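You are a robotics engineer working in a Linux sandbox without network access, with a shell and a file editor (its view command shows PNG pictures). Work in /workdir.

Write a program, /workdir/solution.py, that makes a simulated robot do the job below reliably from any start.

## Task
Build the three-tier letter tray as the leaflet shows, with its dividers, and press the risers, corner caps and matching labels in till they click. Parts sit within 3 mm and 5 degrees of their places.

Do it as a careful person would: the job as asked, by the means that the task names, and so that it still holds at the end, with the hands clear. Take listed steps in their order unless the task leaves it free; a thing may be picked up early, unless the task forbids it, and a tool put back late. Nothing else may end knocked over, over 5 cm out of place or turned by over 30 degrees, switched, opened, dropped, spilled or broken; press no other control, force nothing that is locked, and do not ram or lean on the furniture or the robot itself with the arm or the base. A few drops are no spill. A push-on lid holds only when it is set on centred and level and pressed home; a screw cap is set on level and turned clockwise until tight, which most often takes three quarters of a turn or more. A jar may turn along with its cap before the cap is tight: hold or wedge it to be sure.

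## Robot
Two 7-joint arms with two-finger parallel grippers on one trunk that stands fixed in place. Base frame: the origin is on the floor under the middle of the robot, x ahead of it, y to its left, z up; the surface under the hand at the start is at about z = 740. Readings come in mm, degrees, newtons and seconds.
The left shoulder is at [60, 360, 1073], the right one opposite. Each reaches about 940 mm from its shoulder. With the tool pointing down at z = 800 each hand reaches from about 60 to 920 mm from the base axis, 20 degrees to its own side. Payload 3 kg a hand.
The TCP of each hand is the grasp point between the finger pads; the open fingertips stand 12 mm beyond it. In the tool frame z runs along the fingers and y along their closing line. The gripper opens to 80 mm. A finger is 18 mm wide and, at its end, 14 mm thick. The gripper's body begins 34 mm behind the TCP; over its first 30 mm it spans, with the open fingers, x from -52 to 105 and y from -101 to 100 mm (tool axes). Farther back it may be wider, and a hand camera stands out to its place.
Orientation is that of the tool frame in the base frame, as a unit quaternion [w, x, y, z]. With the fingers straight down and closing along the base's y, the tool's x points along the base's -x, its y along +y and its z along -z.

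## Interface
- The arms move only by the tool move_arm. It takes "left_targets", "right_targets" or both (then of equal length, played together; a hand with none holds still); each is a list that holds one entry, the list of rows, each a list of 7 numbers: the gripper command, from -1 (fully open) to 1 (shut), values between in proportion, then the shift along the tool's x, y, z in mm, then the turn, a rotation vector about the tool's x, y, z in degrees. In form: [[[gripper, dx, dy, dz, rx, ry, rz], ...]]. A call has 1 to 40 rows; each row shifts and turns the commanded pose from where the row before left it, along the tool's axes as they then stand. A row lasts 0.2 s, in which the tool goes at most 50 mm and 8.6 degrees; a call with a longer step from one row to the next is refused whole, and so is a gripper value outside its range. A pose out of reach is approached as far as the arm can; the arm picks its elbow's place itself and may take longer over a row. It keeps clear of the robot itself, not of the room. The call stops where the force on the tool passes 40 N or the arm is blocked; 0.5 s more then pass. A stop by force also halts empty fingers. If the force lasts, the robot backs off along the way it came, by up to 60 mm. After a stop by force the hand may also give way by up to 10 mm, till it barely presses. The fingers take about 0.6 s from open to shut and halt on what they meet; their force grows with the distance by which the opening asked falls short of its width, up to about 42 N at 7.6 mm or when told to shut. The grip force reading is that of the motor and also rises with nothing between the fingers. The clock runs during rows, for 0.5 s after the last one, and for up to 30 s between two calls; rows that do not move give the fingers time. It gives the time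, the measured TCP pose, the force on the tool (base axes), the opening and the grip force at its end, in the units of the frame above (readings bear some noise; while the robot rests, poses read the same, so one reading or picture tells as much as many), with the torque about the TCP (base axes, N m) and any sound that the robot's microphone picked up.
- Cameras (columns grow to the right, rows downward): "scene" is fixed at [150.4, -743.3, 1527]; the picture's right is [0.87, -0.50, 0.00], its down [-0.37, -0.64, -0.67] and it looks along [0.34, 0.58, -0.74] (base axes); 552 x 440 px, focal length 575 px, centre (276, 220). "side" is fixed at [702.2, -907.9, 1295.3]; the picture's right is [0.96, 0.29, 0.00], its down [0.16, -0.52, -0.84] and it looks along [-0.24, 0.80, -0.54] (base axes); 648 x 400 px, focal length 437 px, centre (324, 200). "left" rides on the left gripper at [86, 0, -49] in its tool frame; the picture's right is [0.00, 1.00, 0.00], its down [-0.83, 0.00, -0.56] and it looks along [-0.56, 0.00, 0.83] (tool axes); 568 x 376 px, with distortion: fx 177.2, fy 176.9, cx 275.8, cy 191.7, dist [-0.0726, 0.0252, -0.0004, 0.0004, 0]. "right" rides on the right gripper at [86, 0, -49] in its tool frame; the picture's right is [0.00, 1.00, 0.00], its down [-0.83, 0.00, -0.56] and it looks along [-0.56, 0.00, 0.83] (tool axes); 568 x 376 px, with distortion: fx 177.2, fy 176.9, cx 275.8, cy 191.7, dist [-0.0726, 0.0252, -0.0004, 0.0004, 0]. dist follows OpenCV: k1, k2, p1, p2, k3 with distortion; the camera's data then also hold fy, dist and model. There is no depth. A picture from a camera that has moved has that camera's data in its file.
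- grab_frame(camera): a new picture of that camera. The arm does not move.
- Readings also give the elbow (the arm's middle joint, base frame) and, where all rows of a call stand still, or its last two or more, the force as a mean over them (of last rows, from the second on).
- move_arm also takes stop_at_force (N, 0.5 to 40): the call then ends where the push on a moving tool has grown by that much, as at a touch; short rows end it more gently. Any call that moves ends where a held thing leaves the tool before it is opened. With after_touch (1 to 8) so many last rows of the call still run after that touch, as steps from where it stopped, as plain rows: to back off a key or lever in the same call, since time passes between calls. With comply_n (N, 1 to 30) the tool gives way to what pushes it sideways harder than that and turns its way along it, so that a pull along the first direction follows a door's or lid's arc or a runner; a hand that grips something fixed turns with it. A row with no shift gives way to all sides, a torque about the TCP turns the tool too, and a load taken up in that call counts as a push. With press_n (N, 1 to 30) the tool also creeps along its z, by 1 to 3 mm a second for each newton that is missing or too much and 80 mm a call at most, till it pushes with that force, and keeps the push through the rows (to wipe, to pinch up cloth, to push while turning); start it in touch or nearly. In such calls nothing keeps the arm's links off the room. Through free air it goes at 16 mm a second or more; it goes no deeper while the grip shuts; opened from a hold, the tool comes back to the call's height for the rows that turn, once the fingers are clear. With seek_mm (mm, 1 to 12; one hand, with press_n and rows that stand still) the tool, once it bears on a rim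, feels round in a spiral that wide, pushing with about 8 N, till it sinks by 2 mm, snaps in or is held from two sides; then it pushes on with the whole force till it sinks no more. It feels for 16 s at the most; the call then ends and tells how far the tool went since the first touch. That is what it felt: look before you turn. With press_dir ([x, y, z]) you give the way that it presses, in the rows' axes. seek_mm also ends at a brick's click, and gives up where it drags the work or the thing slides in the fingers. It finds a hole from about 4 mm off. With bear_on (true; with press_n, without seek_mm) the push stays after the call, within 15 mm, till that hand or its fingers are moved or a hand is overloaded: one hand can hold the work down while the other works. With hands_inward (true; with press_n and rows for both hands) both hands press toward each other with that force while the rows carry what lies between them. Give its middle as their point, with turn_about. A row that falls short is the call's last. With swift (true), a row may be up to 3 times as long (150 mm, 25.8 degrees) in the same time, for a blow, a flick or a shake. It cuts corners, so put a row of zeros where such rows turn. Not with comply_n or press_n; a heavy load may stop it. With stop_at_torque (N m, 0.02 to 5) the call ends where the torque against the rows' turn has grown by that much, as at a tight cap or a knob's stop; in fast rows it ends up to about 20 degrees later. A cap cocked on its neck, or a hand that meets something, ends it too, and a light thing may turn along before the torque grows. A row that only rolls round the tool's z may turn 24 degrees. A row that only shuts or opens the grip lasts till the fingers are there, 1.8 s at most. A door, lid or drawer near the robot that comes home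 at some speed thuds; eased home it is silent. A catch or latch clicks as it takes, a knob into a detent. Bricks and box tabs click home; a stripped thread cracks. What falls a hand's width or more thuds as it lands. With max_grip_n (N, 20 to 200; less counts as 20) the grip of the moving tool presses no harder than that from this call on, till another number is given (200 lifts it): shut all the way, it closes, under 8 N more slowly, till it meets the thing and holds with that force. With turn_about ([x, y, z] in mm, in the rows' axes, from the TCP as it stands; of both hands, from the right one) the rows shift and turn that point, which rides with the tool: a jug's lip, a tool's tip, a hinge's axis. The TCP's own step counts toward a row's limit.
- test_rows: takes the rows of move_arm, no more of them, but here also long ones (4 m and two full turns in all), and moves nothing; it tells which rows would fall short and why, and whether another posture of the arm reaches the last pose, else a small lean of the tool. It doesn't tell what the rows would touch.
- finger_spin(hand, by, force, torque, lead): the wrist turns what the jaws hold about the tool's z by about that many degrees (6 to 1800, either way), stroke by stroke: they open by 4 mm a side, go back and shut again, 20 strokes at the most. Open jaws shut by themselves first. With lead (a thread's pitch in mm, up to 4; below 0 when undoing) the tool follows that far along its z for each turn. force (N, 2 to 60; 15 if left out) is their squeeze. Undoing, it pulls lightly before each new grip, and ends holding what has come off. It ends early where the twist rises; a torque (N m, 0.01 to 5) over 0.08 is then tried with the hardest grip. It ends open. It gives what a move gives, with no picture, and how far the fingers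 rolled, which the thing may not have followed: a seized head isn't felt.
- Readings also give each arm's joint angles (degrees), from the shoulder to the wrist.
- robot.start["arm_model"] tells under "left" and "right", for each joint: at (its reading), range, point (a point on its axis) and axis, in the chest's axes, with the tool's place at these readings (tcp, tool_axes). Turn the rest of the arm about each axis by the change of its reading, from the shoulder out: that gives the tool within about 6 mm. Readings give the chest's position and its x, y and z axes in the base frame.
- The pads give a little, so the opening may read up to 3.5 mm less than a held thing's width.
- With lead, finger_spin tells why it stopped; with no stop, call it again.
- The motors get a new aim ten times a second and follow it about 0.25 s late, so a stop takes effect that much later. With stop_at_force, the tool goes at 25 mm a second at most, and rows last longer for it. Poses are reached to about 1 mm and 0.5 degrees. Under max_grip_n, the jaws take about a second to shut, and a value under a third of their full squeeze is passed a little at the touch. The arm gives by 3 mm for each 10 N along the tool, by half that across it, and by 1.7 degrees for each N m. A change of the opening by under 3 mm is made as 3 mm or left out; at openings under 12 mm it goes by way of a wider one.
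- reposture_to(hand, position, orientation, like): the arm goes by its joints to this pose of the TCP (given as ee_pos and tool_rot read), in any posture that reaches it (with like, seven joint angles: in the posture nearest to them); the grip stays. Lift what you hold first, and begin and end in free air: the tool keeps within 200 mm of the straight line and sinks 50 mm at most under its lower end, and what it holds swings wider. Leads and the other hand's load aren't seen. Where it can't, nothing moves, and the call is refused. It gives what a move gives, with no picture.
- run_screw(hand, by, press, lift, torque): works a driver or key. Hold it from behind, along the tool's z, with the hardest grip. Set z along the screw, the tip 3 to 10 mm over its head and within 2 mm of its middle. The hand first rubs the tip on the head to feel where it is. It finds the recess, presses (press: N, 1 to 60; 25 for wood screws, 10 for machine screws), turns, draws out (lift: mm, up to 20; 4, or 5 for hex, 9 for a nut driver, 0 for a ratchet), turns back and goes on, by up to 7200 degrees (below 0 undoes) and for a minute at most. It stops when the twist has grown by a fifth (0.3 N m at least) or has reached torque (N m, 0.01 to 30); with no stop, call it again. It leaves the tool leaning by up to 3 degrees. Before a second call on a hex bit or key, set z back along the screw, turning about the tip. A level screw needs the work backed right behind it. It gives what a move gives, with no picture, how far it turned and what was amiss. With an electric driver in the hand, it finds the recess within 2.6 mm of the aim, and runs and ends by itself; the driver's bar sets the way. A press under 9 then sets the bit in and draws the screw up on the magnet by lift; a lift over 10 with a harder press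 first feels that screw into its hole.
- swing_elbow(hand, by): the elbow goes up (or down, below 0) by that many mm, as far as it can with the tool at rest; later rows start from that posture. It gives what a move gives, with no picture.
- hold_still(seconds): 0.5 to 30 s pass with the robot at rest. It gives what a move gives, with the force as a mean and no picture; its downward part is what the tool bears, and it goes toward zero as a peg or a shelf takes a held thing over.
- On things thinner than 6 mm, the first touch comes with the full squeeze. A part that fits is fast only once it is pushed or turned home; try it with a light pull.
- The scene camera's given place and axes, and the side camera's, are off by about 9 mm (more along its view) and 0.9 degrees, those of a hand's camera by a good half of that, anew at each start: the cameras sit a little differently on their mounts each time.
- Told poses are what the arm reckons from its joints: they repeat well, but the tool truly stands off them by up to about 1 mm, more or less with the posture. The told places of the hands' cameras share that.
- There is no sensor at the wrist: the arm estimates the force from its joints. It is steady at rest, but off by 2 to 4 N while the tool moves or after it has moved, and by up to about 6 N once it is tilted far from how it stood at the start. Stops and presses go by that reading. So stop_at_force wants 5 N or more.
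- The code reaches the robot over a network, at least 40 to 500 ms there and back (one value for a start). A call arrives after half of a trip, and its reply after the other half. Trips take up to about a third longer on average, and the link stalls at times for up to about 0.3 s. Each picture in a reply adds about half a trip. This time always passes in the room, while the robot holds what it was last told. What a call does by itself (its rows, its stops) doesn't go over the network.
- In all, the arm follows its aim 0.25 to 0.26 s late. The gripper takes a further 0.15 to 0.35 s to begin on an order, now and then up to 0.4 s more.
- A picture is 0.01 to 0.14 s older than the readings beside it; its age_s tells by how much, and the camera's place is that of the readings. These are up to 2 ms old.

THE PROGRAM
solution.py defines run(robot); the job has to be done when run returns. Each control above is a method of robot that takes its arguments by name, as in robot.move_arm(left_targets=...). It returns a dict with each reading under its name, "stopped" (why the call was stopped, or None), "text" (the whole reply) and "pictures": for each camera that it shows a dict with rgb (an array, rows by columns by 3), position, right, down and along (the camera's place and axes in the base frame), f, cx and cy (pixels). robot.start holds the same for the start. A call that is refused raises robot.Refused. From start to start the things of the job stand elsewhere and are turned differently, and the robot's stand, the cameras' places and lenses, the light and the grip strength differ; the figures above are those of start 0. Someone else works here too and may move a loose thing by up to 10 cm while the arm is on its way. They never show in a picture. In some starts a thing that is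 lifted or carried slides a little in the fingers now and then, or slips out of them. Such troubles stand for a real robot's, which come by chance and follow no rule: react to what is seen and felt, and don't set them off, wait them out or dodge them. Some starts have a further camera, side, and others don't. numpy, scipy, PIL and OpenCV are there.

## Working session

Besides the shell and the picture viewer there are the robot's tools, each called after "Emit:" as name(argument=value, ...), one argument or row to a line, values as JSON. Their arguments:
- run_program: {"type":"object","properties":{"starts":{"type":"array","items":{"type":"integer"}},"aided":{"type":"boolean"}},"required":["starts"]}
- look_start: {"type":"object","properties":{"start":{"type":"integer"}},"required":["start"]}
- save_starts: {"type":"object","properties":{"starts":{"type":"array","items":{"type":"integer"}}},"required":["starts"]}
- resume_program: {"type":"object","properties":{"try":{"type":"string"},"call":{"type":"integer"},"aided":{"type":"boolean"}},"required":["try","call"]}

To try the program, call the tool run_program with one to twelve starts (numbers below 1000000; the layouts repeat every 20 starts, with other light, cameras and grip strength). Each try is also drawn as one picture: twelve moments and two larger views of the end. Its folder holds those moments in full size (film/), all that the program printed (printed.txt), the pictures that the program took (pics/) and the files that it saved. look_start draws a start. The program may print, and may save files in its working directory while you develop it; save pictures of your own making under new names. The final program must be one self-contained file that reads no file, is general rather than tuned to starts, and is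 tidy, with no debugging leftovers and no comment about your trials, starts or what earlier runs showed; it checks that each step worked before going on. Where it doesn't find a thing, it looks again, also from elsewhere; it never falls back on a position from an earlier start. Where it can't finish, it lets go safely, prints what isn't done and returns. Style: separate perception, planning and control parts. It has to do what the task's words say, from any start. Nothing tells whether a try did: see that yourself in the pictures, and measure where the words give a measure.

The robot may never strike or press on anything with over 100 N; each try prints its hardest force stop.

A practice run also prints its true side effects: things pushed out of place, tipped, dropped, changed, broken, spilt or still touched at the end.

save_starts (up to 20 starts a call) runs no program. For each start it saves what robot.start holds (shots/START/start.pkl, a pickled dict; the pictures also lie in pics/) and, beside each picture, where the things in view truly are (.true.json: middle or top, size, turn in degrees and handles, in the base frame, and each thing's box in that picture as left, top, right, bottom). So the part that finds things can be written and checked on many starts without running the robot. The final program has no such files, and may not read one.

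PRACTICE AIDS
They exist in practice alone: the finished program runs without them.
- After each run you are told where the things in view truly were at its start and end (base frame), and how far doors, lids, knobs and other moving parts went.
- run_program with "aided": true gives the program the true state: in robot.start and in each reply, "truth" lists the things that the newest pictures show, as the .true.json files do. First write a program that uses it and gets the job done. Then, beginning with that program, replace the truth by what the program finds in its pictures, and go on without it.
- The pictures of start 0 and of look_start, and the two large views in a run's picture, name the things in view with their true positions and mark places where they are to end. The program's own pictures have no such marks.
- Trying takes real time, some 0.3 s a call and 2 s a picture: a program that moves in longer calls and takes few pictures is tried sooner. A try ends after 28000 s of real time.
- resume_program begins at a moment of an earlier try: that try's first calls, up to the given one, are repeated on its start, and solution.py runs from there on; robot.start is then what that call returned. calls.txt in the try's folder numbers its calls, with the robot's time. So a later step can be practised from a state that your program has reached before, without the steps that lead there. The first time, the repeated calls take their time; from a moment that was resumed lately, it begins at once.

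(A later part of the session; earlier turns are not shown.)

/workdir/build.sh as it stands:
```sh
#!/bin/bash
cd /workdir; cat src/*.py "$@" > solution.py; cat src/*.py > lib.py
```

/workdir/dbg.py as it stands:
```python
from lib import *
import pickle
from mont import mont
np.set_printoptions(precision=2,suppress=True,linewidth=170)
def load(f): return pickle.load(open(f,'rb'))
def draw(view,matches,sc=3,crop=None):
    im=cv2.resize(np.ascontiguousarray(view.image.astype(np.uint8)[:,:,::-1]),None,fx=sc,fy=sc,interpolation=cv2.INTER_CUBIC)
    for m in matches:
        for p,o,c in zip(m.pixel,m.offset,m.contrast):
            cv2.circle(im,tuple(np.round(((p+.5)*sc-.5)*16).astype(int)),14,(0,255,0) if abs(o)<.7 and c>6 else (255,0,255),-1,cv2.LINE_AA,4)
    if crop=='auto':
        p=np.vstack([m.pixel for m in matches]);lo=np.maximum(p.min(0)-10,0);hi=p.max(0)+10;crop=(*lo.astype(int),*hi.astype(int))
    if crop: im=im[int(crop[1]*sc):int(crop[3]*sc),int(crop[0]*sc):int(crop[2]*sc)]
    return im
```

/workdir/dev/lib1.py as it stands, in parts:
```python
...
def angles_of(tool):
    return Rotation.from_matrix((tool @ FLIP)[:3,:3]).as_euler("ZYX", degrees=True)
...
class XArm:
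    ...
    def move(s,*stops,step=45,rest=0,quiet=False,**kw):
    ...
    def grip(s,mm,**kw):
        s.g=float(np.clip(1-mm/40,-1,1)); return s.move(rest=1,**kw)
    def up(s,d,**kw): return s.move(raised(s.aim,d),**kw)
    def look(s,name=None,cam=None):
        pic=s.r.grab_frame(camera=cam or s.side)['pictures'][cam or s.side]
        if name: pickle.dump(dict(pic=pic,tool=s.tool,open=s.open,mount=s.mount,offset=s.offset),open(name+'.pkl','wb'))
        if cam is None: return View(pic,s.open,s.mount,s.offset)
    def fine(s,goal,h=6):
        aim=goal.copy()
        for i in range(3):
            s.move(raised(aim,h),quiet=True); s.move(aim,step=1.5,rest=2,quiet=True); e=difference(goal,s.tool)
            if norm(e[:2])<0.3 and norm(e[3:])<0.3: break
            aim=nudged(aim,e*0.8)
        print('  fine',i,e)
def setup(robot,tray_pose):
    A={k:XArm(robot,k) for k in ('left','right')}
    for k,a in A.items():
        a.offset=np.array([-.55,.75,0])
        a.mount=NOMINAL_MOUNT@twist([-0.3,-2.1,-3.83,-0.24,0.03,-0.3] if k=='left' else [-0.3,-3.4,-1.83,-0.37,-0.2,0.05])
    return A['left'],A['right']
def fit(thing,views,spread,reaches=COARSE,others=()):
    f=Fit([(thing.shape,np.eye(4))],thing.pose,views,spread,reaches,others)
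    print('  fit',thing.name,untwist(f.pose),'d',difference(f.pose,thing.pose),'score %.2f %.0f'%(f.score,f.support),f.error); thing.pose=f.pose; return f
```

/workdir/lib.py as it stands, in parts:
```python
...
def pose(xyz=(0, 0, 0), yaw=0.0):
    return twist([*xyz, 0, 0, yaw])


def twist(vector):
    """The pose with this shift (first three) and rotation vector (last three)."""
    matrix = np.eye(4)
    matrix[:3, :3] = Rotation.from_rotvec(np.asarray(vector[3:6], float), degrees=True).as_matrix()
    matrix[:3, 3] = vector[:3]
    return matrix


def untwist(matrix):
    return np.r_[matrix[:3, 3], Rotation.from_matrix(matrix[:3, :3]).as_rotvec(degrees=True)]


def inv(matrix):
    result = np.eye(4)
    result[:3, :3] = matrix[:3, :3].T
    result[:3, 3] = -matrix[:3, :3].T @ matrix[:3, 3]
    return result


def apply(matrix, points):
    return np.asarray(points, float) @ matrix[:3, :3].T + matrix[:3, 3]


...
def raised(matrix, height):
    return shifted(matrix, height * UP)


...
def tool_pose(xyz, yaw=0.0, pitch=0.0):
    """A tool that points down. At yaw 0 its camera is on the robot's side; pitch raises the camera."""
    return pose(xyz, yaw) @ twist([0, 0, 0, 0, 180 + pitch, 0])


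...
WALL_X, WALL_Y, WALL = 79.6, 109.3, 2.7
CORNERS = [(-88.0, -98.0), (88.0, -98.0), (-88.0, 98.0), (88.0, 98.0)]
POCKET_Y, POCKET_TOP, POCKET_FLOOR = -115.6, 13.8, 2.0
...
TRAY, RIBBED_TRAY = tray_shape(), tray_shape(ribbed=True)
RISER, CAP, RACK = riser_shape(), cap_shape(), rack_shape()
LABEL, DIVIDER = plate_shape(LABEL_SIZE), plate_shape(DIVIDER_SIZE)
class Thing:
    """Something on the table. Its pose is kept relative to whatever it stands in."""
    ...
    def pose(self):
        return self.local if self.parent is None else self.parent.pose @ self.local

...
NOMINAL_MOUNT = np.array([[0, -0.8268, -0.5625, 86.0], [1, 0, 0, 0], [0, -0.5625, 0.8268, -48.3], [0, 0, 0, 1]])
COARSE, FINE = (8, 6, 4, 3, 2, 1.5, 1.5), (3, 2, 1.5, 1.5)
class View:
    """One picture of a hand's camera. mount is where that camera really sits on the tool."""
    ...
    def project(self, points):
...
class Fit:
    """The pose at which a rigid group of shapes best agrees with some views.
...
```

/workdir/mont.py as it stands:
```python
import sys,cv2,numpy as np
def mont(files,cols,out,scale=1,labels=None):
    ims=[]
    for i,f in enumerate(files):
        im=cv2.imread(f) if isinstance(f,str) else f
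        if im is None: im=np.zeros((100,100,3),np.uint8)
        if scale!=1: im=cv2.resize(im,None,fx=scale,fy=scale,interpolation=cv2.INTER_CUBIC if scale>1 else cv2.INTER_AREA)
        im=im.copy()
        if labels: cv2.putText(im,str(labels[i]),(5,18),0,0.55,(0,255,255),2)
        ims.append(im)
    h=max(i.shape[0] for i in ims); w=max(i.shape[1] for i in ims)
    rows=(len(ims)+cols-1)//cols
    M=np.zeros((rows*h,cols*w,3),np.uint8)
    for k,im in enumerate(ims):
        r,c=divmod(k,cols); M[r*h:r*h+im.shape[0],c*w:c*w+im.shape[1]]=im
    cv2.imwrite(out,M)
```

```bash
cd /workdir && cut -c1-330 runs/006_start0/printed.txt
```

```text
r 5 t=1.8 [ 399.7 -449.6 1000.8] [ 0.11 -0.    0.23] F [-0.6 -0.2 -0.2] T [ 0.   -0.13 -0.19] open 80.0 0.1 [] 
l 7 t=4.1 [469.9 -30.2 879.6] [-0.   -0.11  0.11] F [0.7 0.1 0.8] T [-0.13  0.06 -0.04] open 80.0 0.0 [] 
  fit teal [545.59 -29.01 742.15   0.13  -0.02 -89.98] d [ 0.09  0.29  0.15  0.07 -0.1   0.02] score 0.93 411 [0.09 0.07 0.11 0.05 0.08 0.05]
== riser 525 0 0 steps
  fine 1 [ 0.2  -0.1  -0.2  -0.11 -0.    0.11]
l 1 t=16.7 [524.9 123.2 785.3] [-0.    0.    0.11] F [0.7 1.4 0.3] T [-0.4   0.08  0.  ] open 13.0 41.7 [] 
  fit riser [525.23 123.1  839.4    0.07   1.08  -0.  ] d [ 0.07  0.06  0.61  0.07  1.08 -0.  ] score 0.77 99 [0.27 0.09 0.16 0.14 0.38 0.01]
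  held [  -0.      0.03   30.39   -0.04 -178.8     0.04]
  fine 2 [-0.   -0.29 -0.51 -0.11 -0.   -0.  ]
  fit teal [545.28 -29.5  741.87   0.03  -0.06 -90.07] d [-0.31 -0.49 -0.28 -0.1   0.04 -0.09] score 0.84 309 [0.17 0.1  0.16 0.05 0.08 0.07]
  fine 1 [-0.03  0.17 -0.08 -0.11 -0.   -0.  ]
l 3 t=41.0 [447.5  58.1 810.9] [-0.    0.    0.11] F [ 0.  -0.5  2. ] T [ 0.02 -0.05  0.03] open 13.0 41.6 [] 
l 3 t=42.5 [447.7  58.3 809.9] [-0.    0.    0.11] F [0.7 0.8 0.7] T [-0.13  0.06  0.19] open 13.0 42.0 [] 
l 3 t=44.1 [447.4  58.3 809. ] [-0.    0.    0.11] F [0.4 0.9 1.9] T [-0.15  0.08  0.11] open 13.0 41.8 [] 
l 3 t=45.6 [447.4  58.4 807.9] [-0.    0.    0.11] F [0.  1.  2.1] T [-0.16  0.06  0.09] open 13.0 41.9 [] 
l 3 t=47.1 [447.4  58.4 806.8] [-0.    0.    0.11] F [-0.2 -0.3  0.8] T [-0.02 -0.06  0.09] open 13.0 42.0 [] 
l 3 t=48.6 [447.4  58.3 805.6] [-0.    0.    0.11] F [ 0.8 -0.1  0.3] T [-0.12 -0.03  0.21] open 13.0 41.9 [] 
l 3 t=50.1 [447.2  58.5 804.6] [-0.    0.    0.11] F [1.7 0.1 0.9] T [-0.18 -0.02  0.2 ] open 13.0 42.5 [] 
l 3 t=51.6 [447.6  58.3 803.6] [-0.    0.    0.11] F [ 2.5 -0.7  0.1] T [-0.1   0.11  0.08] open 13.0 41.8 [] 
l 3 t=53.1 [447.7  58.3 803.4] [-0.   -0.11  0.11] F [ 1.4 -1.   3.6] T [0.03 0.1  0.11] open 13.0 42.2 [] 
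l 3 t=54.6 [447.7  58.3 803.4] [-0.   -0.11  0.11] F [ 1.3 -1.2  4.2] T [0.04 0.07 0.11] open 13.0 41.7 [] 
l 3 t=56.2 [447.7  58.3 803.4] [-0.   -0.11  0.11] F [ 0.6 -0.5  6.5] T [0.04 0.08 0.11] open 13.0 42.3 [] 
l 3 t=57.7 [447.7  58.2 803.3] [-0.    0.    0.11] F [-0.1  0.1  9. ] T [0.05 0.12 0.12] open 13.0 42.3 [] 
l 3 t=59.2 [447.8  58.1 803.2] [-0.11  0.    0.11] F [-0.8  0.6 11.5] T [0.08 0.13 0.12] open 13.0 41.9 [] 
l 3 t=60.8 [447.8  58.1 803.2] [-0.    0.    0.11] F [-1.4  1.2 14. ] T [0.08 0.15 0.11] open 13.0 41.9 [] 
l 3 t=62.3 [447.8  58.1 803. ] [-0.11  0.    0.11] F [-2.   1.9 16.5] T [0.09 0.17 0.12] open 13.3 41.9 [] 
l 3 t=63.9 [447.4  58.3 802.1] [-0.11 -0.34  0.  ] F [-3.7  1.3 16.4] T [ 0.12  0.04 -0.01] open 13.0 42.4 ['heard: snap'] {'heard': 'snap'}
l 1 t=67.0 [447.4  58.5 802.1] [ 0.   -0.23  0.  ] F [ 0.6 -1.2  0.5] T [-0.01 -0.03  0.05] open 30.2 0.2 [] 
l 4 t=68.7 [447.1  58.3 865.9] [ 0.   -0.23  0.  ] F [ 1.1  0.7 -0.8] T [-0.21  0.03 -0.04] open 30.2 0.1 [] 
  fit teal [545.64 -29.49 741.88   0.    -0.02 -90.02] d [0.36 0.01 0.01 0.01 0.05 0.04] score 0.77 311 [0.14 0.11 0.13 0.05 0.07 0.06]
  fit riser [447.73  58.46 772.1    0.13  -0.35   0.  ] d [ 0.06 -0.09  0.26  0.13 -0.35  0.  ] score 0.81 75 [0.28 0.17 0.61 0.24 0.64 0.01]
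  in tray [-87.91 -97.94  30.26   0.38  -0.15  90.02]
== riser 475 2 1.5 steps
  fine 2 [-0.2  -0.2   0.5   0.11 -0.46  0.11]
l 1 t=83.0 [475.2 123.2 784.5] [-0.12  0.46 -0.12] F [-0.5 -1.   0. ] T [-0.02  0.13 -0.04] open 13.0 41.1 [] 
  fit riser [474.49 123.23 839.64   0.05   1.01  -0.  ] d [-0.31  0.    0.77  0.05  1.01 -0.  ] score 0.72 94 [0.27 0.09 0.17 0.14 0.39 0.01]
  held [   0.09    0.09   30.23   -0.08 -179.41    0.35]
  fine 2 [ 0.37  0.77  0.09  0.   -0.   -0.11]
  fit teal [545.44 -29.12 741.84   0.05   0.01 -90.02] d [-0.2   0.37 -0.05  0.05 -0.01  0.  ] score 0.93 225 [0.07 0.13 0.23 0.13 0.07 0.06]
  fine 2 [ 0.1   0.03 -0.53  0.   -0.   -0.11]
l 3 t=111.2 [644.9  58.4 811.7] [ 0.11  0.   -0.  ] F [0.2 0.2 2.3] T [-0.15 -0.1   0.02] open 13.0 41.8 [] 
l 3 t=112.7 [645.   58.4 810.6] [ 0.11  0.   -0.  ] F [0.5 0.7 0.5] T [-0.12  0.01 -0.06] open 13.0 41.4 [] 
l 3 t=114.3 [645.   58.3 810.1] [ 0.11  0.   -0.  ] F [0.  0.1 2.2] T [-0.01 -0.02  0.04] open 13.0 42.1 [] 
l 3 t=115.9 [645.1  58.3 810.1] [ 0.11  0.   -0.  ] F [-1.   0.6  5.1] T [0.03 0.01 0.04] open 13.0 42.2 [] 
l 3 t=117.4 [645.3  58.2 810.1] [ 0.11  0.   -0.  ] F [-1.9  1.1  7. ] T [0.02 0.01 0.05] open 13.0 42.1 [] 
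l 3 t=118.9 [645.4  58.1 810. ] [ 0.11 -0.23 -0.  ] F [-0.6  0.3  7.9] T [ 0.05 -0.04  0.02] open 13.0 41.9 [] 
l 3 t=120.5 [645.4  58.1 810. ] [ 0.11 -0.23 -0.  ] F [-1.1  0.7  9.9] T [ 0.07 -0.04  0.03] open 13.0 41.9 [] 
l 3 t=122.0 [645.4  58.1 810. ] [ 0.11 -0.23 -0.  ] F [-1.8  1.1 11.7] T [0.08 0.   0.03] open 13.0 42.1 [] 
l 3 t=123.5 [645.5  58.1 809.9] [ 0.11 -0.23 -0.  ] F [-2.8  1.5 14.1] T [0.08 0.03 0.03] open 13.0 41.9 [] 
l 3 t=125.0 [645.6  58.  809.9] [ 0.11 -0.23 -0.  ] F [-2.5  1.4 13.7] T [0.1  0.02 0.02] open 13.0 42.1 [] 
l 3 t=126.6 [645.8  58.  809.9] [ 0.11 -0.23 -0.  ] F [-3.1  2.  15.3] T [0.11 0.04 0.02] open 13.0 41.9 [] 
l 3 t=128.1 [646.2  57.7 809.8] [ 0.11 -0.34  0.11] F [-2.9  3.3 17.4] T [0.15 0.03 0.03] open 13.3 42.1 [] 
l 3 t=129.6 [646.4  57.9 809.7] [ 0.11 -0.34 -0.11] F [-2.5  1.3 19.8] T [0.02 0.08 0.  ] open 13.3 42.5 [] 
l 3 t=131.1 [646.6  57.6 809.7] [ 0.11 -0.34 -0.  ] F [-2.4  2.1 21.8] T [0.05 0.06 0.  ] open 13.3 41.8 [] 
l 3 t=132.7 [647.   57.6 809.9] [ 0.11 -0.34 -0.11] F [-2.4  2.3 23.6] T [-0.04  0.18 -0.05] open 13.3 41.8 [] 
l 3 t=134.3 [647.5  57.3 809.8] [ 0.11 -0.34 -0.  ] F [-1.9  2.5 24.7] T [-0.06  0.15 -0.03] open 13.3 42.0 [] 
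l 1 t=137.3 [647.2  57.3 810.1] [ 0.12 -0.57 -0.12] F [1. 1. 1.] T [-0.12  0.06  0.21] open 30.2 0.0 [] 
l 4 t=139.1 [643.9  58.5 866.7] [-0.34 -0.23  0.12] F [-0.1  0.6 -2. ] T [-0.13  0.05 -0.02] open 30.2 0.0 [] 
  fit teal [546.43 -28.75 741.33   0.01   0.07 -90.48] d [ 0.98  0.38 -0.51  0.01  0.06 -0.46] score 0.50 116 [0.12 0.16 0.22 0.12 0.11 0.07]
  fit riser [645.36  58.56 776.08  -1.36  -1.28   0.  ] d [ 0.18  0.15  4.74 -1.36 -1.28  0.  ] score 0.28 30 [0.28 0.2  0.7  0.35 0.61 0.01]
  in tray [-88.16  98.18  34.74  -0.06  -2.14  90.47]
== riser 425 1 0 stop
  fine 1 [ 0.   -0.1   0.5  -0.11  0.11 -0.11]
l 1 t=151.2 [425.  123.1 784.4] [ 0.11 -0.11  0.11] F [-0.8 -0.9  1.4] T [-0.15 -0.02  0.22] open 13.3 41.6 [] 
  fit riser [424.73 122.61 840.46   0.09   0.51  -0.  ] d [-0.37  0.06  1.58  0.09  0.51 -0.  ] score 0.79 104 [0.29 0.09 0.16 0.13 0.33 0.01]
  held [   0.47    0.02   29.42    0.23 -179.31   -0.  ]
  fine 2 [ 0.32 -0.15 -0.08 -0.23 -0.23  0.11]
  fit teal [543.77 -29.23 742.75   0.34   0.27 -91.21] d [-2.66 -0.48  1.42  0.34 -0.09 -0.73] score 0.49 181 [0.24 0.17 0.21 0.06 0.11 0.09]
  fine 2 [ 0.22 -0.13 -0.2  -0.11 -0.11  0.11]
l 14 t=180.4 [ 444.3 -116.   809.8] [-0.11  0.11  0.11] F [-0.3  2.2  2.5] T [-0.3   0.1   0.04] open 13.0 42.0 ["stopped in row 7 (left hand): the force on the tool changed by as much as was asked; the commanded pose now lies on the row's line, as far along as the tool got"] 
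l 10 t=183.3 [ 444.3 -118.3  808. ] [ 0.34 -0.11 -0.46] F [-2.8 -0.3 14.3] T [-0.32 -0.04  0.09] open 13.0 42.5 [] 
l 10 t=186.2 [ 445.  -118.6  807.9] [ 0.34 -0.23 -0.46] F [-4.   1.1 24.5] T [-0.22  0.01  0.09] open 13.3 42.0 [] 
l 1 t=189.2 [ 445.3 -118.3  809.4] [ 0.34 -0.23 -0.46] F [ 0.7 -2.2  1.1] T [0.06 0.14 0.02] open 30.2 0.0 [] 
l 4 t=190.9 [ 444.4 -116.1  865.4] [ 0.23  0.23 -0.34] F [ 0.2  1.6 -2. ] T [-0.27  0.01  0.12] open 30.2 0.1 [] 
  fit teal [544.33 -26.25 742.61   0.28   0.12 -92.04] d [ 0.56  2.98 -0.14 -0.14 -0.05 -0.84] score 0.78 309 [0.15 0.13 0.15 0.06 0.07 0.06]
  fit riser [ 443.2  -111.4   771.07    1.75   -0.19   -0.  ] d [ 0.   -0.57 -0.99  1.75 -0.19 -0.  ] score 0.54 49 [0.29 0.22 0.71 0.33 0.76 0.01]
  in tray [ 88.58 -97.98  29.01   1.23   1.15  92.04]
== riser 375 3 3.5 seek
  fine 2 [-0.1  -0.4   0.8   0.11  0.23 -0.23]
l 1 t=206.4 [375.1 123.5 784.1] [ 0.23 -0.23 -0.12] F [1.2 1.8 0.5] T [-0.42  0.06  0.05] open 13.0 42.6 [] 
  fit riser [373.94 122.66 840.18   0.08   0.6    0.  ] d [-0.86  0.02  1.83  0.08  0.6   0.  ] score 0.78 105 [0.27 0.08 0.15 0.13 0.29 0.01]
  held [   1.01    0.07   29.16    0.39 -179.1     0.28]
  fine 2 [-0.42 -0.22  0.69  0.23 -0.   -0.11]
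  fit teal [544.05 -26.24 742.01   0.25   0.07 -91.99] d [-0.28  0.01 -0.6  -0.04 -0.01  0.05] score 0.92 224 [0.07 0.13 0.22 0.12 0.07 0.06]
  fine 2 [ 0.51 -0.73  2.15  0.11 -0.23 -0.11]
l 14 t=235.3 [ 642.4 -117.3  809.2] [ 0.11  0.34 -0.34] F [0.9 0.8 3.1] T [-0.21  0.04  0.06] open 13.0 42.5 ["stopped in row 5 (left hand): the force on the tool changed by as much as was asked; the commanded pose now lies on the row's line, as far along as the tool got"] 
l 10 t=239.8 [ 640.3 -118.4  801.4] [ 0.11 -0.46 -0.  ] F [-0.7  3.3  3. ] T [-0.46 -0.25  0.05] open 13.3 42.1 ['the left tool went since the first touch: [-2.1, -1.3, -8.0]', 'heard: snap', 'stopped in row 10 (left hand): it sank and bears again, or is held from two sides; the commanded pose is now the measured one'] {'the lef
l 1 t=241.9 [ 640.3 -119.   800. ] [ 0.11  0.23 -0.11] F [0.6 0.6 1.2] T [-0.23 -0.02  0.06] open 30.2 0.0 [] 
l 4 t=243.6 [ 639.2 -118.7  870.4] [ 0.11  0.23 -0.11] F [ 0.9  1.  -2. ] T [-0.3  -0.04  0.06] open 30.2 0.0 [] 
  fit teal [543.84 -28.06 741.75   0.39  -0.11 -91.25] d [-0.2  -1.82 -0.26 -0.03 -0.2   0.74] score 0.78 180 [0.11 0.15 0.22 0.1  0.11 0.07]
  fit riser [ 639.88 -118.45  771.64   -0.09    0.69   -0.  ] d [ 0.14 -0.19 -0.37 -0.09  0.69 -0.  ] score 0.70 62 [0.29 0.19 0.77 0.28 0.77 0.01]
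  in tray [88.19 98.14 29.63 -1.02  0.57 91.24]
```

```bash
cd /workdir
cat >> dev/lib1.py <<'E'
def riser(A,tray,x,y,corner,z=785):
    print('== riser',x,y,corner)
    H=tray.pose[2,3]+140
    A.move(tool_pose([x,y,H]),quiet=True); A.grip(30,quiet=True); A.fine(tool_pose([x,y,z])); A.grip(0,quiet=True); A.up(15,step=3,quiet=True); A.move(tool_pose([x,y,H]),rest=2,quiet=True)
    v=A.look(); r=Thing('riser',RISER,pose(v.tool[:3,3]-[0,0,z-754])); fit(r,[v],[2,.5,2,1,3,.01]); held=inv(v.tool)@r.pose; print('  held',untwist(held))
    hole=apply(tray.pose,[*CORNERS[corner],30])
    A.move(tool_pose([hole[0],hole[1],H]),quiet=True); A.move(tool_pose(hole+[0,0,z-754+8+15]),rest=2,quiet=True); v=A.look()
    fit(tray,[v],[3,3,.5,.15,.15,1],COARSE,[(RISER,v.tool@held)])
    hole=apply(tray.pose,[*CORNERS[corner],30]); d=(v.tool@held)[:3,3]-v.tool[:3,3]
    A.fine(tool_pose(hole-d+[0,0,8+2]))
    A.up(-14,step=1,stop_at_force=6); A.move(rest=10,press_n=25,seek_mm=4)
    A.grip(30); A.move(tool_pose([hole[0],hole[1],H]),rest=2,quiet=True)
E
cat > dev/e5.py <<'E'
def label(A,tray,x,y,z=776):
    print('== label')
    H=tray.pose[2,3]+140
    A.move(tool_pose([x,y,H]),quiet=True); A.grip(20,quiet=True); A.fine(tool_pose([x,y,z])); A.grip(0); A.up(15,step=3,quiet=True); A.move(tool_pose([x,y,H]),rest=2,quiet=True)
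    v=A.look('label_held'); r=Thing('label',LABEL,pose(v.tool[:3,3]-[0,0,z-746])); fit(r,[v],[2,.5,2,1,3,1]); held=inv(v.tool)@r.pose; print('  held',untwist(held))
    seat=lambda: tray.pose@pose([0,POCKET_Y,POCKET_TOP])
    A.move(raised(seat(),100)@inv(held),quiet=True); A.move(raised(seat(),15)@inv(held),rest=2); v=A.look('label_hover')
    fit(tray,[v],[3,3,.5,.15,.15,1],COARSE,[(LABEL,v.tool@held)])
    A.fine(raised(seat(),2)@inv(held))
    for i in range(24):
        rep=A.up(-1,rest=2)
        if A.f[2]>25 or rep['stopped'] or 'heard' in rep: break
    A.move(rest=10,press_n=20)
    print('  in tray',untwist(inv(tray.pose)@A.tool@held))
    A.grip(20); A.up(40,rest=2); A.look('label_after'); A.up(60)
def run(robot):
    L,R=setup(robot,None)
    teal=Thing('teal',TRAY,pose([545.5,-29.3,742],-90))
    R.move(tool_pose([400,-450,1000]))
    L.move(tool_pose([470,-30,880]),rest=2); fit(teal,[L.look()],[5,5,.7,.15,.15,3])
    label(L,teal,372,177)
    for x,c in ((525,2),(475,3),(425,0),(375,1)): riser(L,teal,x,123,c)
    L.move(tool_pose([470,-30,900]),rest=2); fit(teal,[L.look('tier1')],[5,5,.7,.15,.15,3])
    org=Thing('orange',TRAY,pose([617,400,740],33)@pose([0,6,0]))
    L.move(tool_pose([550,400,900]),rest=2); fit(org,[L.look('orange')],[5,5,.7,.15,.15,3])
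    g=org.pose@tool_pose([-WALL_X,-15,18],90)
    print(angles_of(g))
    g=org.pose@tool_pose([WALL_X,15,18],-90)
    print(angles_of(g))
E
./build.sh dev/lib1.py dev/e5.py
```

```text
(no output)
```

Emit:
run_program(
  starts=[0],
  aided=true,
)

```text
start 0: the program ran to its end; ended at 293 s after 142 calls; force stops 0; side effects: none; picture: runs/007_start0/film.png
truly, at the start (base frame, mm): teal letter tray middle [540.0, -30.0, 756.0], turned -90.0 degrees; orange letter tray middle [617.0, 400.0, 755.0], turned 33.0 degrees; cream letter tray middle [451.0, -414.0, 755.0], turned -173.0 degrees; tray divider middle [578.0, 177.0, 765.0], turned 0.0 degrees; tray divider middle [578.0, -237.0, 765.0], turned 0.0 degrees; aluminium riser middle [375.0, 123.0, 777.0], turned -90.0 degrees; aluminium riser middle [375.0, -183.0, 777.0], turned -90.0 degrees; aluminium riser middle [425.0, 123.0, 777.0], turned -90.0 degrees; aluminium riser middle [425.0, -183.0, 777.0], turned -90.0 degrees; teal label tab middle [372.0, 177.0, 760.0], turned 0.0 degrees; aluminium riser middle [475.0, 123.0, 777.0], turned -90.0 degrees; aluminium riser middle [475.0, -183.0, 777.0], turned -90.0 degrees; aluminium riser middle [525.0, 123.0, 777.0], turned -90.0 degrees; aluminium riser middle [525.0, -183.0, 777.0], turned -90.0 degrees; orange label tab middle [372.0, -237.0, 760.0], turned 0.0 degrees; corner cap middle [575.0, 123.0, 756.0], turned -90.0 degrees
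truly, at the end (base frame, mm): teal letter tray middle [521.0, -6.0, 756.0], turned -103.0 degrees; orange letter tray middle [617.0, 400.0, 755.0], turned 33.0 degrees; cream letter tray middle [451.0, -414.0, 755.0], turned -173.0 degrees; tray divider middle [577.0, 181.0, 765.0], turned 1.0 degrees; tray divider middle [578.0, -237.0, 765.0], turned 0.0 degrees; aluminium riser middle [429.0, -103.0, 770.0], turned -78.0 degrees; aluminium riser middle [375.0, -183.0, 777.0], turned -90.0 degrees; aluminium riser middle [406.0, 64.0, 753.0], turned -127.0 degrees; aluminium riser middle [425.0, -183.0, 777.0], turned -90.0 degrees; teal label tab middle [413.0, 18.0, 762.0], turned -102.0 degrees; aluminium riser middle [636.0, -117.0, 770.0], turned -92.0 degrees; aluminium riser middle [475.0, -183.0, 777.0], turned -90.0 degrees; aluminium riser middle [641.0, 57.0, 796.0], turned -92.0 degrees; aluminium riser middle [525.0, -183.0, 777.0], turned -90.0 degrees; orange label tab middle [372.0, -237.0, 760.0], turned 0.0 degrees; corner cap middle [575.0, 128.0, 756.0], turned -89.0 degrees
425 123 0
  fine 2 [ 0.5  -0.4   0.9   0.    0.11  0.  ]
  fit riser [424.63 124.3  846.7    0.13   0.78  -0.  ] d [ 0.21  0.09  1.8   0.13  0.78 -0.  ] score 0.85 110 [0.28 0.09 0.16 0.14 0.33 0.01]
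  held [  -0.11    0.08   29.2     0.05 -179.02    0.16]
  fit teal [536.87 -26.55 743.61   0.11   0.16 -93.63] d [-5.71 -2.35  1.22 -0.05  0.17 -1.59] score 0.18 72 [0.37 0.23 0.19 0.08 0.1  0.13]
  fine 2 [-0.45  0.8   0.22  0.34 -0.23  0.  ]
l 14 t=222.1 [445.1  66.6 799.2] [-0.    0.11 -0.34] F [ 1.7 -0.7 -1.8] T [ 0.05  0.21 -0.1 ] open 13.0 41.4 [] 
l 10 t=240.5 [446.1  67.1 783.3] [-1.26  0.11 -0.34] F [-3.   5.2  8.4] T [-0.27 -0.22  0.12] open 13.0 41.7 ['the left tool went since the first touch: [0.8, 0.4, -0.8]'] {'the left tool went since the first touch': [0.8, 0.4, -0.8]}
l 1 t=242.6 [446.1  66.8 783.5] [-1.26  0.23 -0.35] F [-0.5  0.  -0.3] T [-0.6  -0.01  0.07] open 29.9 0.1 [] 
== riser 375 123 1
  fine 1 [ 0.1  -0.1   0.7  -0.   -0.    0.23]
  fit riser [374.8  122.88 849.26  -0.1   -3.36   0.  ] d [ 0.92 -0.04 -0.28 -0.1  -3.36  0.  ] score 0.46 61 [0.36 0.1  0.31 0.17 0.49 0.01]
  held [ -0.83  -0.02  31.29   0.32 176.8    0.11]
  fit teal [532.01 -17.71 744.    -0.04   0.24 -92.58] d [-4.86  8.84  0.39 -0.03  0.14  1.05] score 0.17 63 [0.49 0.24 0.29 0.1  0.13 0.16]
  fine 2 [ 0.5   0.15  0.1   0.46 -0.23 -0.34]
l 14 t=277.7 [ 429.3 -102.   800.7] [ 0.34  0.23 -0.46] F [ 0.4  0.7 -0.1] T [-0.27 -0.07  0.11] open 13.0 42.0 [] 
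l 10 t=283.2 [ 429.2 -103.2  776.7] [0.23 0.11 0.46] F [-0.9  1.3  1.3] T [-0.11  0.1  -0.01] open 13.0 42.0 ['the left tool went since the first touch: [-0.4, -1.7, -8.0]', 'stopped in row 10 (left hand): it sank and bears again, or is held from two sides; the commanded pose is now the measured one'] {'the left tool went since the first touch': [-0.4, -1.7, -8.0]}
l 1 t=284.8 [ 429.5 -103.4  777. ] [0.23 0.11 0.46] F [ 2.1  0.2 -0.5] T [-0.32  0.16  0.03] open 29.9 0.0 [] 
l 4 t=288.6 [470.3 -30.9 900.1] [-0.23  0.    0.34] F [-1.5  1.3  0.1] T [-0.3  -0.27  0.03] open 30.2 0.1 [] 
  fit teal [530.83 -13.62 744.59  -0.08   0.28 -94.16] d [-1.18  4.1   0.59  0.    0.05 -1.57] score 0.20 75 [0.24 0.13 0.33 0.13 0.15 0.1 ]
l 12 t=292.6 [551.4 399.2 903.9] [-0.   -0.23  0.46] F [-0.4  0.1  0.9] T [-0.08 -0.23  0.04] open 30.2 0.0 [] 
  fit orange [614.19 404.99 740.1    0.04  -0.03  33.48] d [ 0.46 -0.04  0.1   0.05 -0.02  0.48] score 0.92 355 [0.11 0.07 0.14 0.07 0.07 0.04]
[123.48  -0.03  -0.04]
[-56.52   0.03   0.04]
```

```bash
cd /workdir && cut -c1-250 runs/007_start0/printed.txt; tail -3 runs/007_start0/calls.txt
```

```text
r 5 t=1.8 [ 399.1 -450.3 1000.6] [ 0.11 -0.    0.23] F [-0.5 -0.3 -0.3] T [ 0.03 -0.1  -0.19] open 80.0 0.1 [] 
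l 7 t=4.1 [470.2 -30.4 879.8] [-0.   -0.11  0.11] F [ 0.3 -0.5 -0.3] T [-0.17  0.05  0.13] open 80.0 0.0 [] 
  fit teal [545.64 -29.16 742.13   0.15  -0.01 -89.99] d [ 0.14  0.14  0.13  0.09 -0.1   0.01] score 0.93 412 [0.09 0.07 0.11 0.05 0.08 0.05]
== label
  fine 1 [ 0.   -0.1   0.3  -0.11 -0.   -0.  ]
l 1 t=17.0 [372.  177.2 775.8] [0. 0. 0.] F [0.5 0.6 0.7] T [-0.22  0.06 -0.13] open 4.1 42.2 [] 
  fit label [372.62 176.52 851.79  -0.07   0.27  -0.64] d [ 0.59 -0.33 -0.46 -0.07  0.27 -0.64] score 0.91 127 [0.42 0.16 0.27 0.21 0.23 0.41]
  held [  -0.53   -0.34   30.46    0.98 -179.62   -0.16]
l 4 t=26.6 [431.2 -28.9 801.2] [-89.19  -0.41   0.4 ] F [ 0.2 -2.3  0.4] T [-0.07 -0.09  0.  ] open 4.1 42.3 [] 
  fit teal [545.54 -28.56 742.6    0.23   0.   -89.99] d [-0.1   0.6   0.48  0.06 -0.05 -0.01] score 0.92 266 [0.08 0.05 0.1  0.05 0.08 0.03]
  fine 2 [-0.09  0.04 -0.03 -0.23  0.4  -0.18]
l 3 t=38.6 [430.4 -27.8 787.5] [-89.19  -0.     0.65] F [-0.4 -0.4 -0.6] T [-0.18 -0.17  0.05] open 4.1 42.2 [] 
l 3 t=40.4 [430.3 -27.6 786.5] [-89.19  -0.     0.65] F [ 0.3 -0.5 -0.3] T [-0.05 -0.05  0.13] open 4.1 41.6 [] 
l 3 t=41.8 [430.1 -27.9 785.7] [-89.19  -0.     0.65] F [-0.6  0.6  0.2] T [-0.15 -0.2   0.24] open 4.1 41.8 [] 
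l 3 t=43.3 [430.1 -27.9 785.6] [-89.19   0.08   0.57] F [-1.2  0.8  2.5] T [-0.09 -0.2   0.24] open 4.1 42.0 [] 
l 3 t=44.8 [430.2 -28.  785.6] [-89.19   0.24   0.57] F [-1.7  1.3  4.9] T [-0.02 -0.18  0.25] open 4.1 41.9 [] 
l 3 t=46.3 [430.3 -28.1 785.5] [-89.19   0.32   0.65] F [-2.4  1.7  7.1] T [ 0.06 -0.16  0.27] open 4.1 41.6 [] 
l 3 t=47.9 [430.4 -28.1 785.5] [-89.19   0.32   0.65] F [-3.   2.8  9.8] T [ 0.05 -0.14  0.24] open 4.1 41.9 [] 
l 3 t=49.5 [430.4 -28.2 785.5] [-89.19   0.32   0.65] F [-3.8  3.6 12.7] T [ 0.12 -0.12  0.25] open 4.1 41.7 [] 
l 3 t=51.0 [430.5 -28.2 785.5] [-89.35   0.32   0.65] F [-4.4  4.2 14.8] T [ 0.08 -0.13  0.22] open 4.1 41.8 [] 
l 3 t=52.5 [430.6 -28.4 785.2] [-89.35  -0.     0.81] F [-2.4  0.9 16.2] T [-0.05  0.08  0.04] open 4.1 41.6 [] 
l 3 t=54.1 [430.6 -28.5 785.2] [-89.35  -0.17   0.81] F [-2.2  0.5 16. ] T [-0.12  0.09  0.03] open 4.1 42.4 [] 
l 3 t=55.7 [430.6 -28.6 785.1] [-89.51  -0.17   0.81] F [-2.9  1.6 18.5] T [-0.11  0.11  0.02] open 4.1 42.3 [] 
l 3 t=57.1 [429.9 -27.5 777.7] [-89.59   0.16   0.32] F [-2.   1.3  6. ] T [-0.09 -0.1   0.  ] open 4.1 41.8 ['heard: snap'] {'heard': 'snap'}
l 10 t=60.0 [429.9 -27.6 777.6] [-89.59   0.08   0.41] F [-5.3  4.6 19.1] T [-0.02 -0.06  0.  ] open 4.1 41.9 [] 
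  in tray [  -0.5  -115.75    4.83    0.16    0.31   -0.23]
l 1 t=62.2 [429.8 -27.4 777.6] [-89.51   0.08   0.24] F [ 0.6 -0.8  0.2] T [-0.04  0.09  0.03] open 20.0 0.1 [] 
l 3 t=63.8 [430.2 -27.6 810.2] [-89.51  -0.     0.32] F [-0.9  0.9 -1.1] T [-0.28 -0.28 -0.14] open 20.0 0.0 [] 
l 2 t=65.8 [430.4 -27.9 869.7] [-89.51  -0.     0.32] F [0.2 0.8 0.3] T [-0.2 -0.1  0.1] open 20.0 0.0 [] 
== riser 525 123 2
  fine 2 [ 0.1   0.    0.   -0.   -0.34  0.23]
  fit riser [525.87 122.68 844.14   0.3    1.2    0.  ] d [0.24 0.16 0.55 0.3  1.2  0.  ] score 0.74 96 [0.28 0.09 0.17 0.14 0.4  0.01]
  held [  -0.31    0.2    30.45   -0.28 -178.94    0.58]
  fit teal [545.13 -27.86 742.06   0.16   0.03 -90.21] d [-0.41  0.7  -0.54 -0.03  0.06 -0.22] score 0.92 218 [0.07 0.13 0.22 0.12 0.06 0.05]
  fine 2 [-0.13  0.13  0.54 -0.46 -0.    0.23]
l 14 t=103.9 [643.4  59.1 803.4] [-0.23  0.    0.46] F [ 1.9 -0.3  2.3] T [-0.16  0.19  0.09] open 13.0 42.2 ["stopped in row 13 (left hand): the force on the tool changed by as much as was asked; the commanded pose now lies on the row's line, as far
l 10 t=121.5 [643.6  61.6 803.1] [-0.23 -0.46  0.23] F [3.1 0.6 7.6] T [-0.31  0.05  0.08] open 13.3 41.4 ['the left tool went since the first touch: [0.1, 2.4, -0.2]'] {'the left tool went since the first touch': [0.1, 2.4, -0.2]}
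l 1 t=123.5 [643.5  61.6 803.2] [-0.23 -0.46  0.23] F [ 1.6  1.6 -0.2] T [-0.29  0.01 -0.02] open 30.2 0.0 [] 
== riser 475 123 3
  fine 2 [-0.5   0.1   0.2  -0.34  0.11 -0.46]
  fit riser [472.98 124.27 847.92   0.46   0.53  -0.  ] d [-0.91  0.2   1.16  0.46  0.53 -0.  ] score 0.71 93 [0.27 0.09 0.17 0.13 0.36 0.01]
  held [   1.      0.17   29.84    0.07 -179.3     0.61]
  fit teal [542.58 -24.2  742.39   0.28   0.06 -92.05] d [-2.55  3.66  0.33  0.1  -0.05 -1.83] score 0.15 36 [0.27 0.42 0.32 0.14 0.13 0.21]
  fine 2 [ 0.19 -0.08  0.52  0.34 -0.11  0.  ]
l 14 t=162.4 [ 638.  -116.1  797.6] [-0.    0.11 -0.34] F [1.9 1.8 0.7] T [-0.39  0.12  0.09] open 13.0 41.8 [] 
l 10 t=181.1 [ 637.1 -116.2  778.2] [-1.15 -0.12 -0.69] F [ 1.7 -1.9  5.9] T [-0.15  0.01  0.18] open 13.0 42.2 ['the left tool went since the first touch: [-1.4, 0.4, -0.2]'] {'the left tool went since the first touch': [-1.4, 0.4, -0.2]}
l 1 t=183.0 [ 637.  -116.2  778.2] [-1.15 -0.23 -0.34] F [-0.2  0.2  0.1] T [-0.14 -0.12  0.15] open 30.2 0.1 [] 
== riser 425 123 0
  fine 2 [ 0.5  -0.4   0.9   0.    0.11  0.  ]
  fit riser [424.63 124.3  846.7    0.13   0.78  -0.  ] d [ 0.21  0.09  1.8   0.13  0.78 -0.  ] score 0.85 110 [0.28 0.09 0.16 0.14 0.33 0.01]
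  held [  -0.11    0.08   29.2     0.05 -179.02    0.16]
  fit teal [536.87 -26.55 743.61   0.11   0.16 -93.63] d [-5.71 -2.35  1.22 -0.05  0.17 -1.59] score 0.18 72 [0.37 0.23 0.19 0.08 0.1  0.13]
  fine 2 [-0.45  0.8   0.22  0.34 -0.23  0.  ]
l 14 t=222.1 [445.1  66.6 799.2] [-0.    0.11 -0.34] F [ 1.7 -0.7 -1.8] T [ 0.05  0.21 -0.1 ] open 13.0 41.4 [] 
l 10 t=240.5 [446.1  67.1 783.3] [-1.26  0.11 -0.34] F [-3.   5.2  8.4] T [-0.27 -0.22  0.12] open 13.0 41.7 ['the left tool went since the first touch: [0.8, 0.4, -0.8]'] {'the left tool went since the first touch': [0.8, 0.4, -0.8]}
l 1 t=242.6 [446.1  66.8 783.5] [-1.26  0.23 -0.35] F [-0.5  0.  -0.3] T [-0.6  -0.01  0.07] open 29.9 0.1 [] 
== riser 375 123 1
  fine 1 [ 0.1  -0.1   0.7  -0.   -0.    0.23]
  fit riser [374.8  122.88 849.26  -0.1   -3.36   0.  ] d [ 0.92 -0.04 -0.28 -0.1  -3.36  0.  ] score 0.46 61 [0.36 0.1  0.31 0.17 0.49 0.01]
  held [ -0.83  -0.02  31.29   0.32 176.8    0.11]
  fit teal [532.01 -17.71 744.    -0.04   0.24 -92.58] d [-4.86  8.84  0.39 -0.03  0.14  1.05] score 0.17 63 [0.49 0.24 0.29 0.1  0.13 0.16]
  fine 2 [ 0.5   0.15  0.1   0.46 -0.23 -0.34]
l 14 t=277.7 [ 429.3 -102.   800.7] [ 0.34  0.23 -0.46] F [ 0.4  0.7 -0.1] T [-0.27 -0.07  0.11] open 13.0 42.0 [] 
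l 10 t=283.2 [ 429.2 -103.2  776.7] [0.23 0.11 0.46] F [-0.9  1.3  1.3] T [-0.11  0.1  -0.01] open 13.0 42.0 ['the left tool went since the first touch: [-0.4, -1.7, -8.0]', 'stopped in row 10 (left hand): it sank and bears again, or is held from two
l 1 t=284.8 [ 429.5 -103.4  777. ] [0.23 0.11 0.46] F [ 2.1  0.2 -0.5] T [-0.32  0.16  0.03] open 29.9 0.0 [] 
l 4 t=288.6 [470.3 -30.9 900.1] [-0.23  0.    0.34] F [-1.5  1.3  0.1] T [-0.3  -0.27  0.03] open 30.2 0.1 [] 
  fit teal [530.83 -13.62 744.59  -0.08   0.28 -94.16] d [-1.18  4.1   0.59  0.    0.05 -1.57] score 0.20 75 [0.24 0.13 0.33 0.13 0.15 0.1 ]
l 12 t=292.6 [551.4 399.2 903.9] [-0.   -0.23  0.46] F [-0.4  0.1  0.9] T [-0.08 -0.23  0.04] open 30.2 0.0 [] 
  fit orange [614.19 404.99 740.1    0.04  -0.03  33.48] d [ 0.46 -0.04  0.1   0.05 -0.02  0.48] score 0.92 355 [0.11 0.07 0.14 0.07 0.07 0.04]
[123.48  -0.03  -0.04]
[-56.52   0.03   0.04]
140 289.0 s grab_frame
141 292.6 s move_arm
142 293.0 s grab_frame
```

```bash
cd /workdir && cat > t9.py <<'E'
from dbg import *
ims=[]
def crop(f,c,w,sc):
    d=load(f); im=d['pic']['rgb'][:,:,::-1]; x,y=c
    return cv2.resize(im[max(0,y-w):y+w,max(0,x-w):x+w],(2*w*sc,2*w*sc),interpolation=cv2.INTER_CUBIC)
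for f in ['runs/006_start0/r525_held.pkl','runs/006_start0/r525_hover.pkl','runs/006_start0/r475_done.pkl','runs/006_start0/r425_done.pkl','runs/006_start0/r375_done.pkl','runs/006_start0/r525_after.pkl']:
    ims.append(crop(f,(280,150 if 'after' not in f else 190),65,4))
mont(ims,3,'v/a.png')
E
python t9.py
```

```text
(no output)
```

View /workdir/v/a.png

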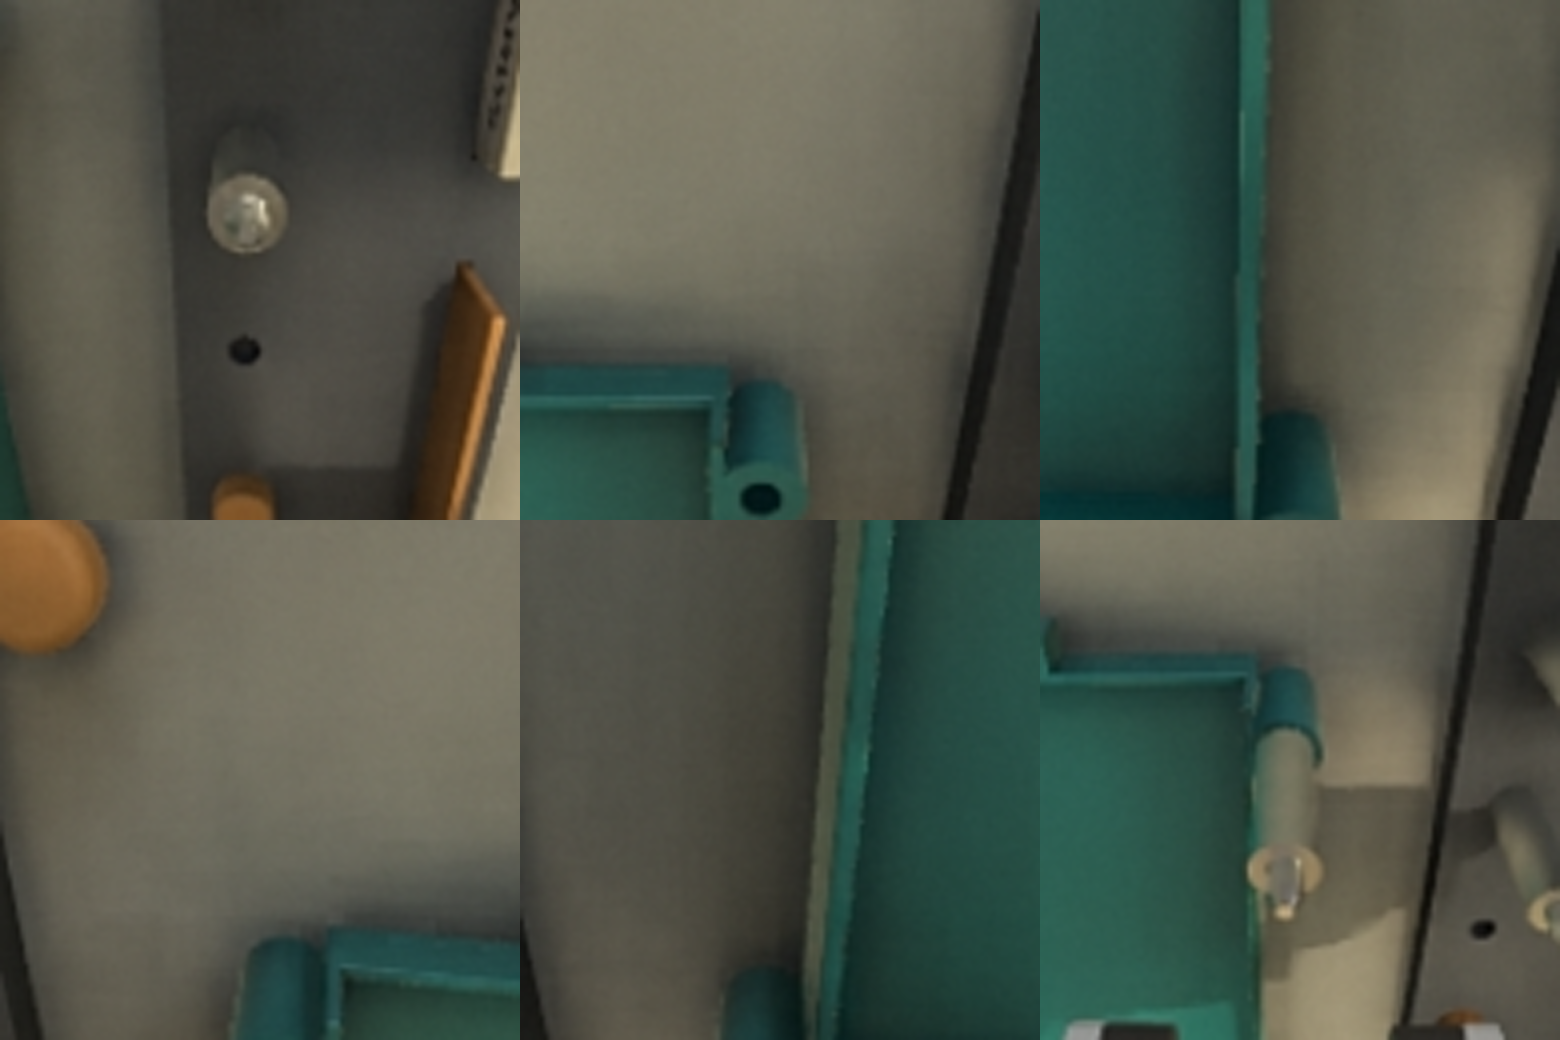

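```bash
cd /workdir && sed -i "s/(280,150 if 'after' not in f else 190),65,4/(280,255 if 'after' not in f else 165),50,4/" t9.py && python t9.py
```

```text
(no output)
```

View /workdir/v/a.png

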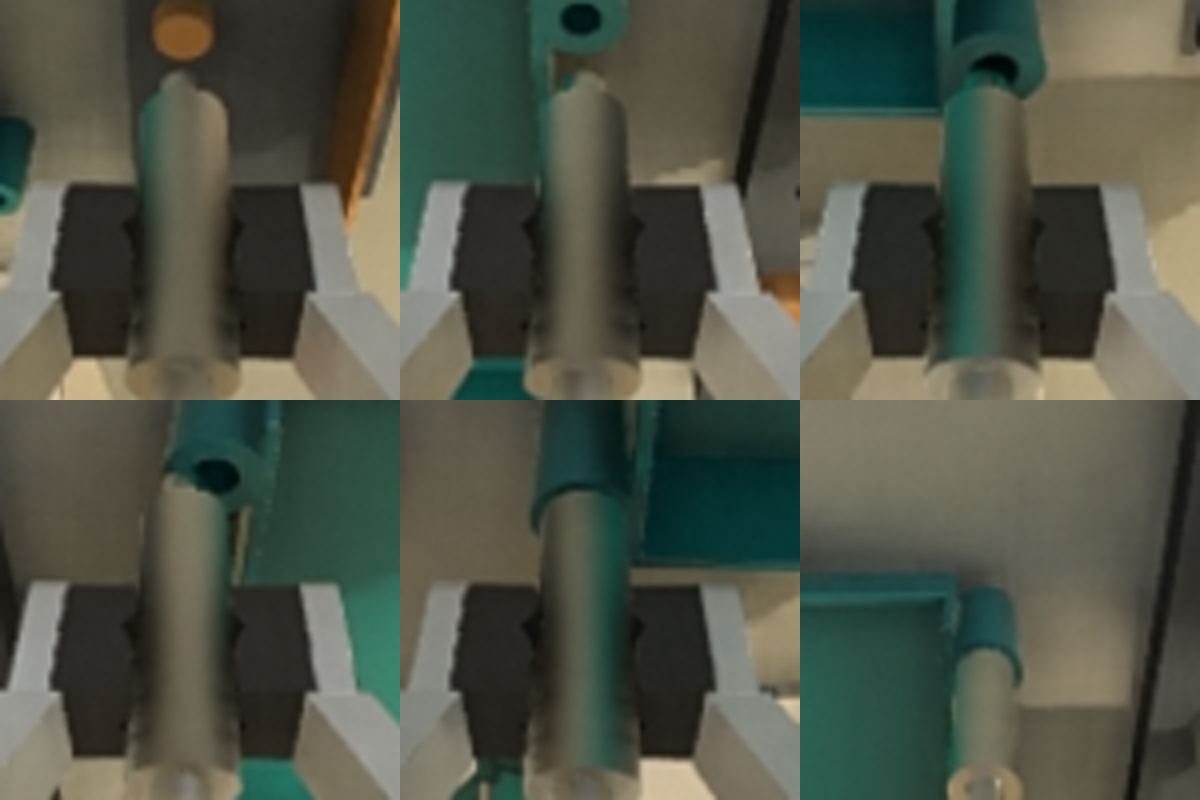

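```bash
cd /workdir && cat > t10.py <<'E'
from dbg import *
MR=NOMINAL_MOUNT@twist([-0.3,-3.4,-1.83,-0.37,-0.2,0.05]); ML=NOMINAL_MOUNT@twist([-0.3,-2.1,-3.83,-0.24,0.03,-0.3])
ims=[]
for f,sh,dz in [('riser_side',RISER,31),('riser_side2',RISER,31),('cap_side',CAP,14),('cap_side2',CAP,14)]:
    d=load(f'runs/005_start0/{f}.pkl'); v=View(d['pic'],d['open'],MR,(-.55,.75,0))
    F=Fit([(sh,np.eye(4))],pose([450,120,980.5-dz]),[v],[2,2,2,1,1,.01],COARSE); print(untwist(F.pose),F.score)
    c=v.project(apply(F.pose,[0,0,22 if sh is RISER else 2])).astype(int); w=42 
    crop=(c[0]-20,c[1]-w,c[0]+20,c[1]+w)
    ims.append(draw(v,[],9,crop)); ims.append(draw(v,F.matches,9,crop))
mont(ims,4,'v/a.png')
E
python t10.py
```

```text
[450.  120.  949.5   0.    0.    0. ] 0.0
[450.  120.  949.5   0.    0.    0. ] 0.0
[450.  120.  966.5   0.    0.    0. ] 0.0
[450.  120.  966.5   0.    0.    0. ] 0.0Traceback (most recent call last):
  File "/workdir/t10.py", line 10, in <module>
    mont(ims,4,'v/a.png')
    ~~~~^^^^^^^^^^^^^^^^^
  File "/workdir/mont.py", line 16, in mont
    cv2.imwrite(out,M)
    ~~~~~~~~~~~^^^^^^^
cv2.error: OpenCV(4.12.0) /io/opencv/modules/imgcodecs/src/loadsave.cpp:1146: error: (-215:Assertion failed) !_img.empty() in function 'imwrite'
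```

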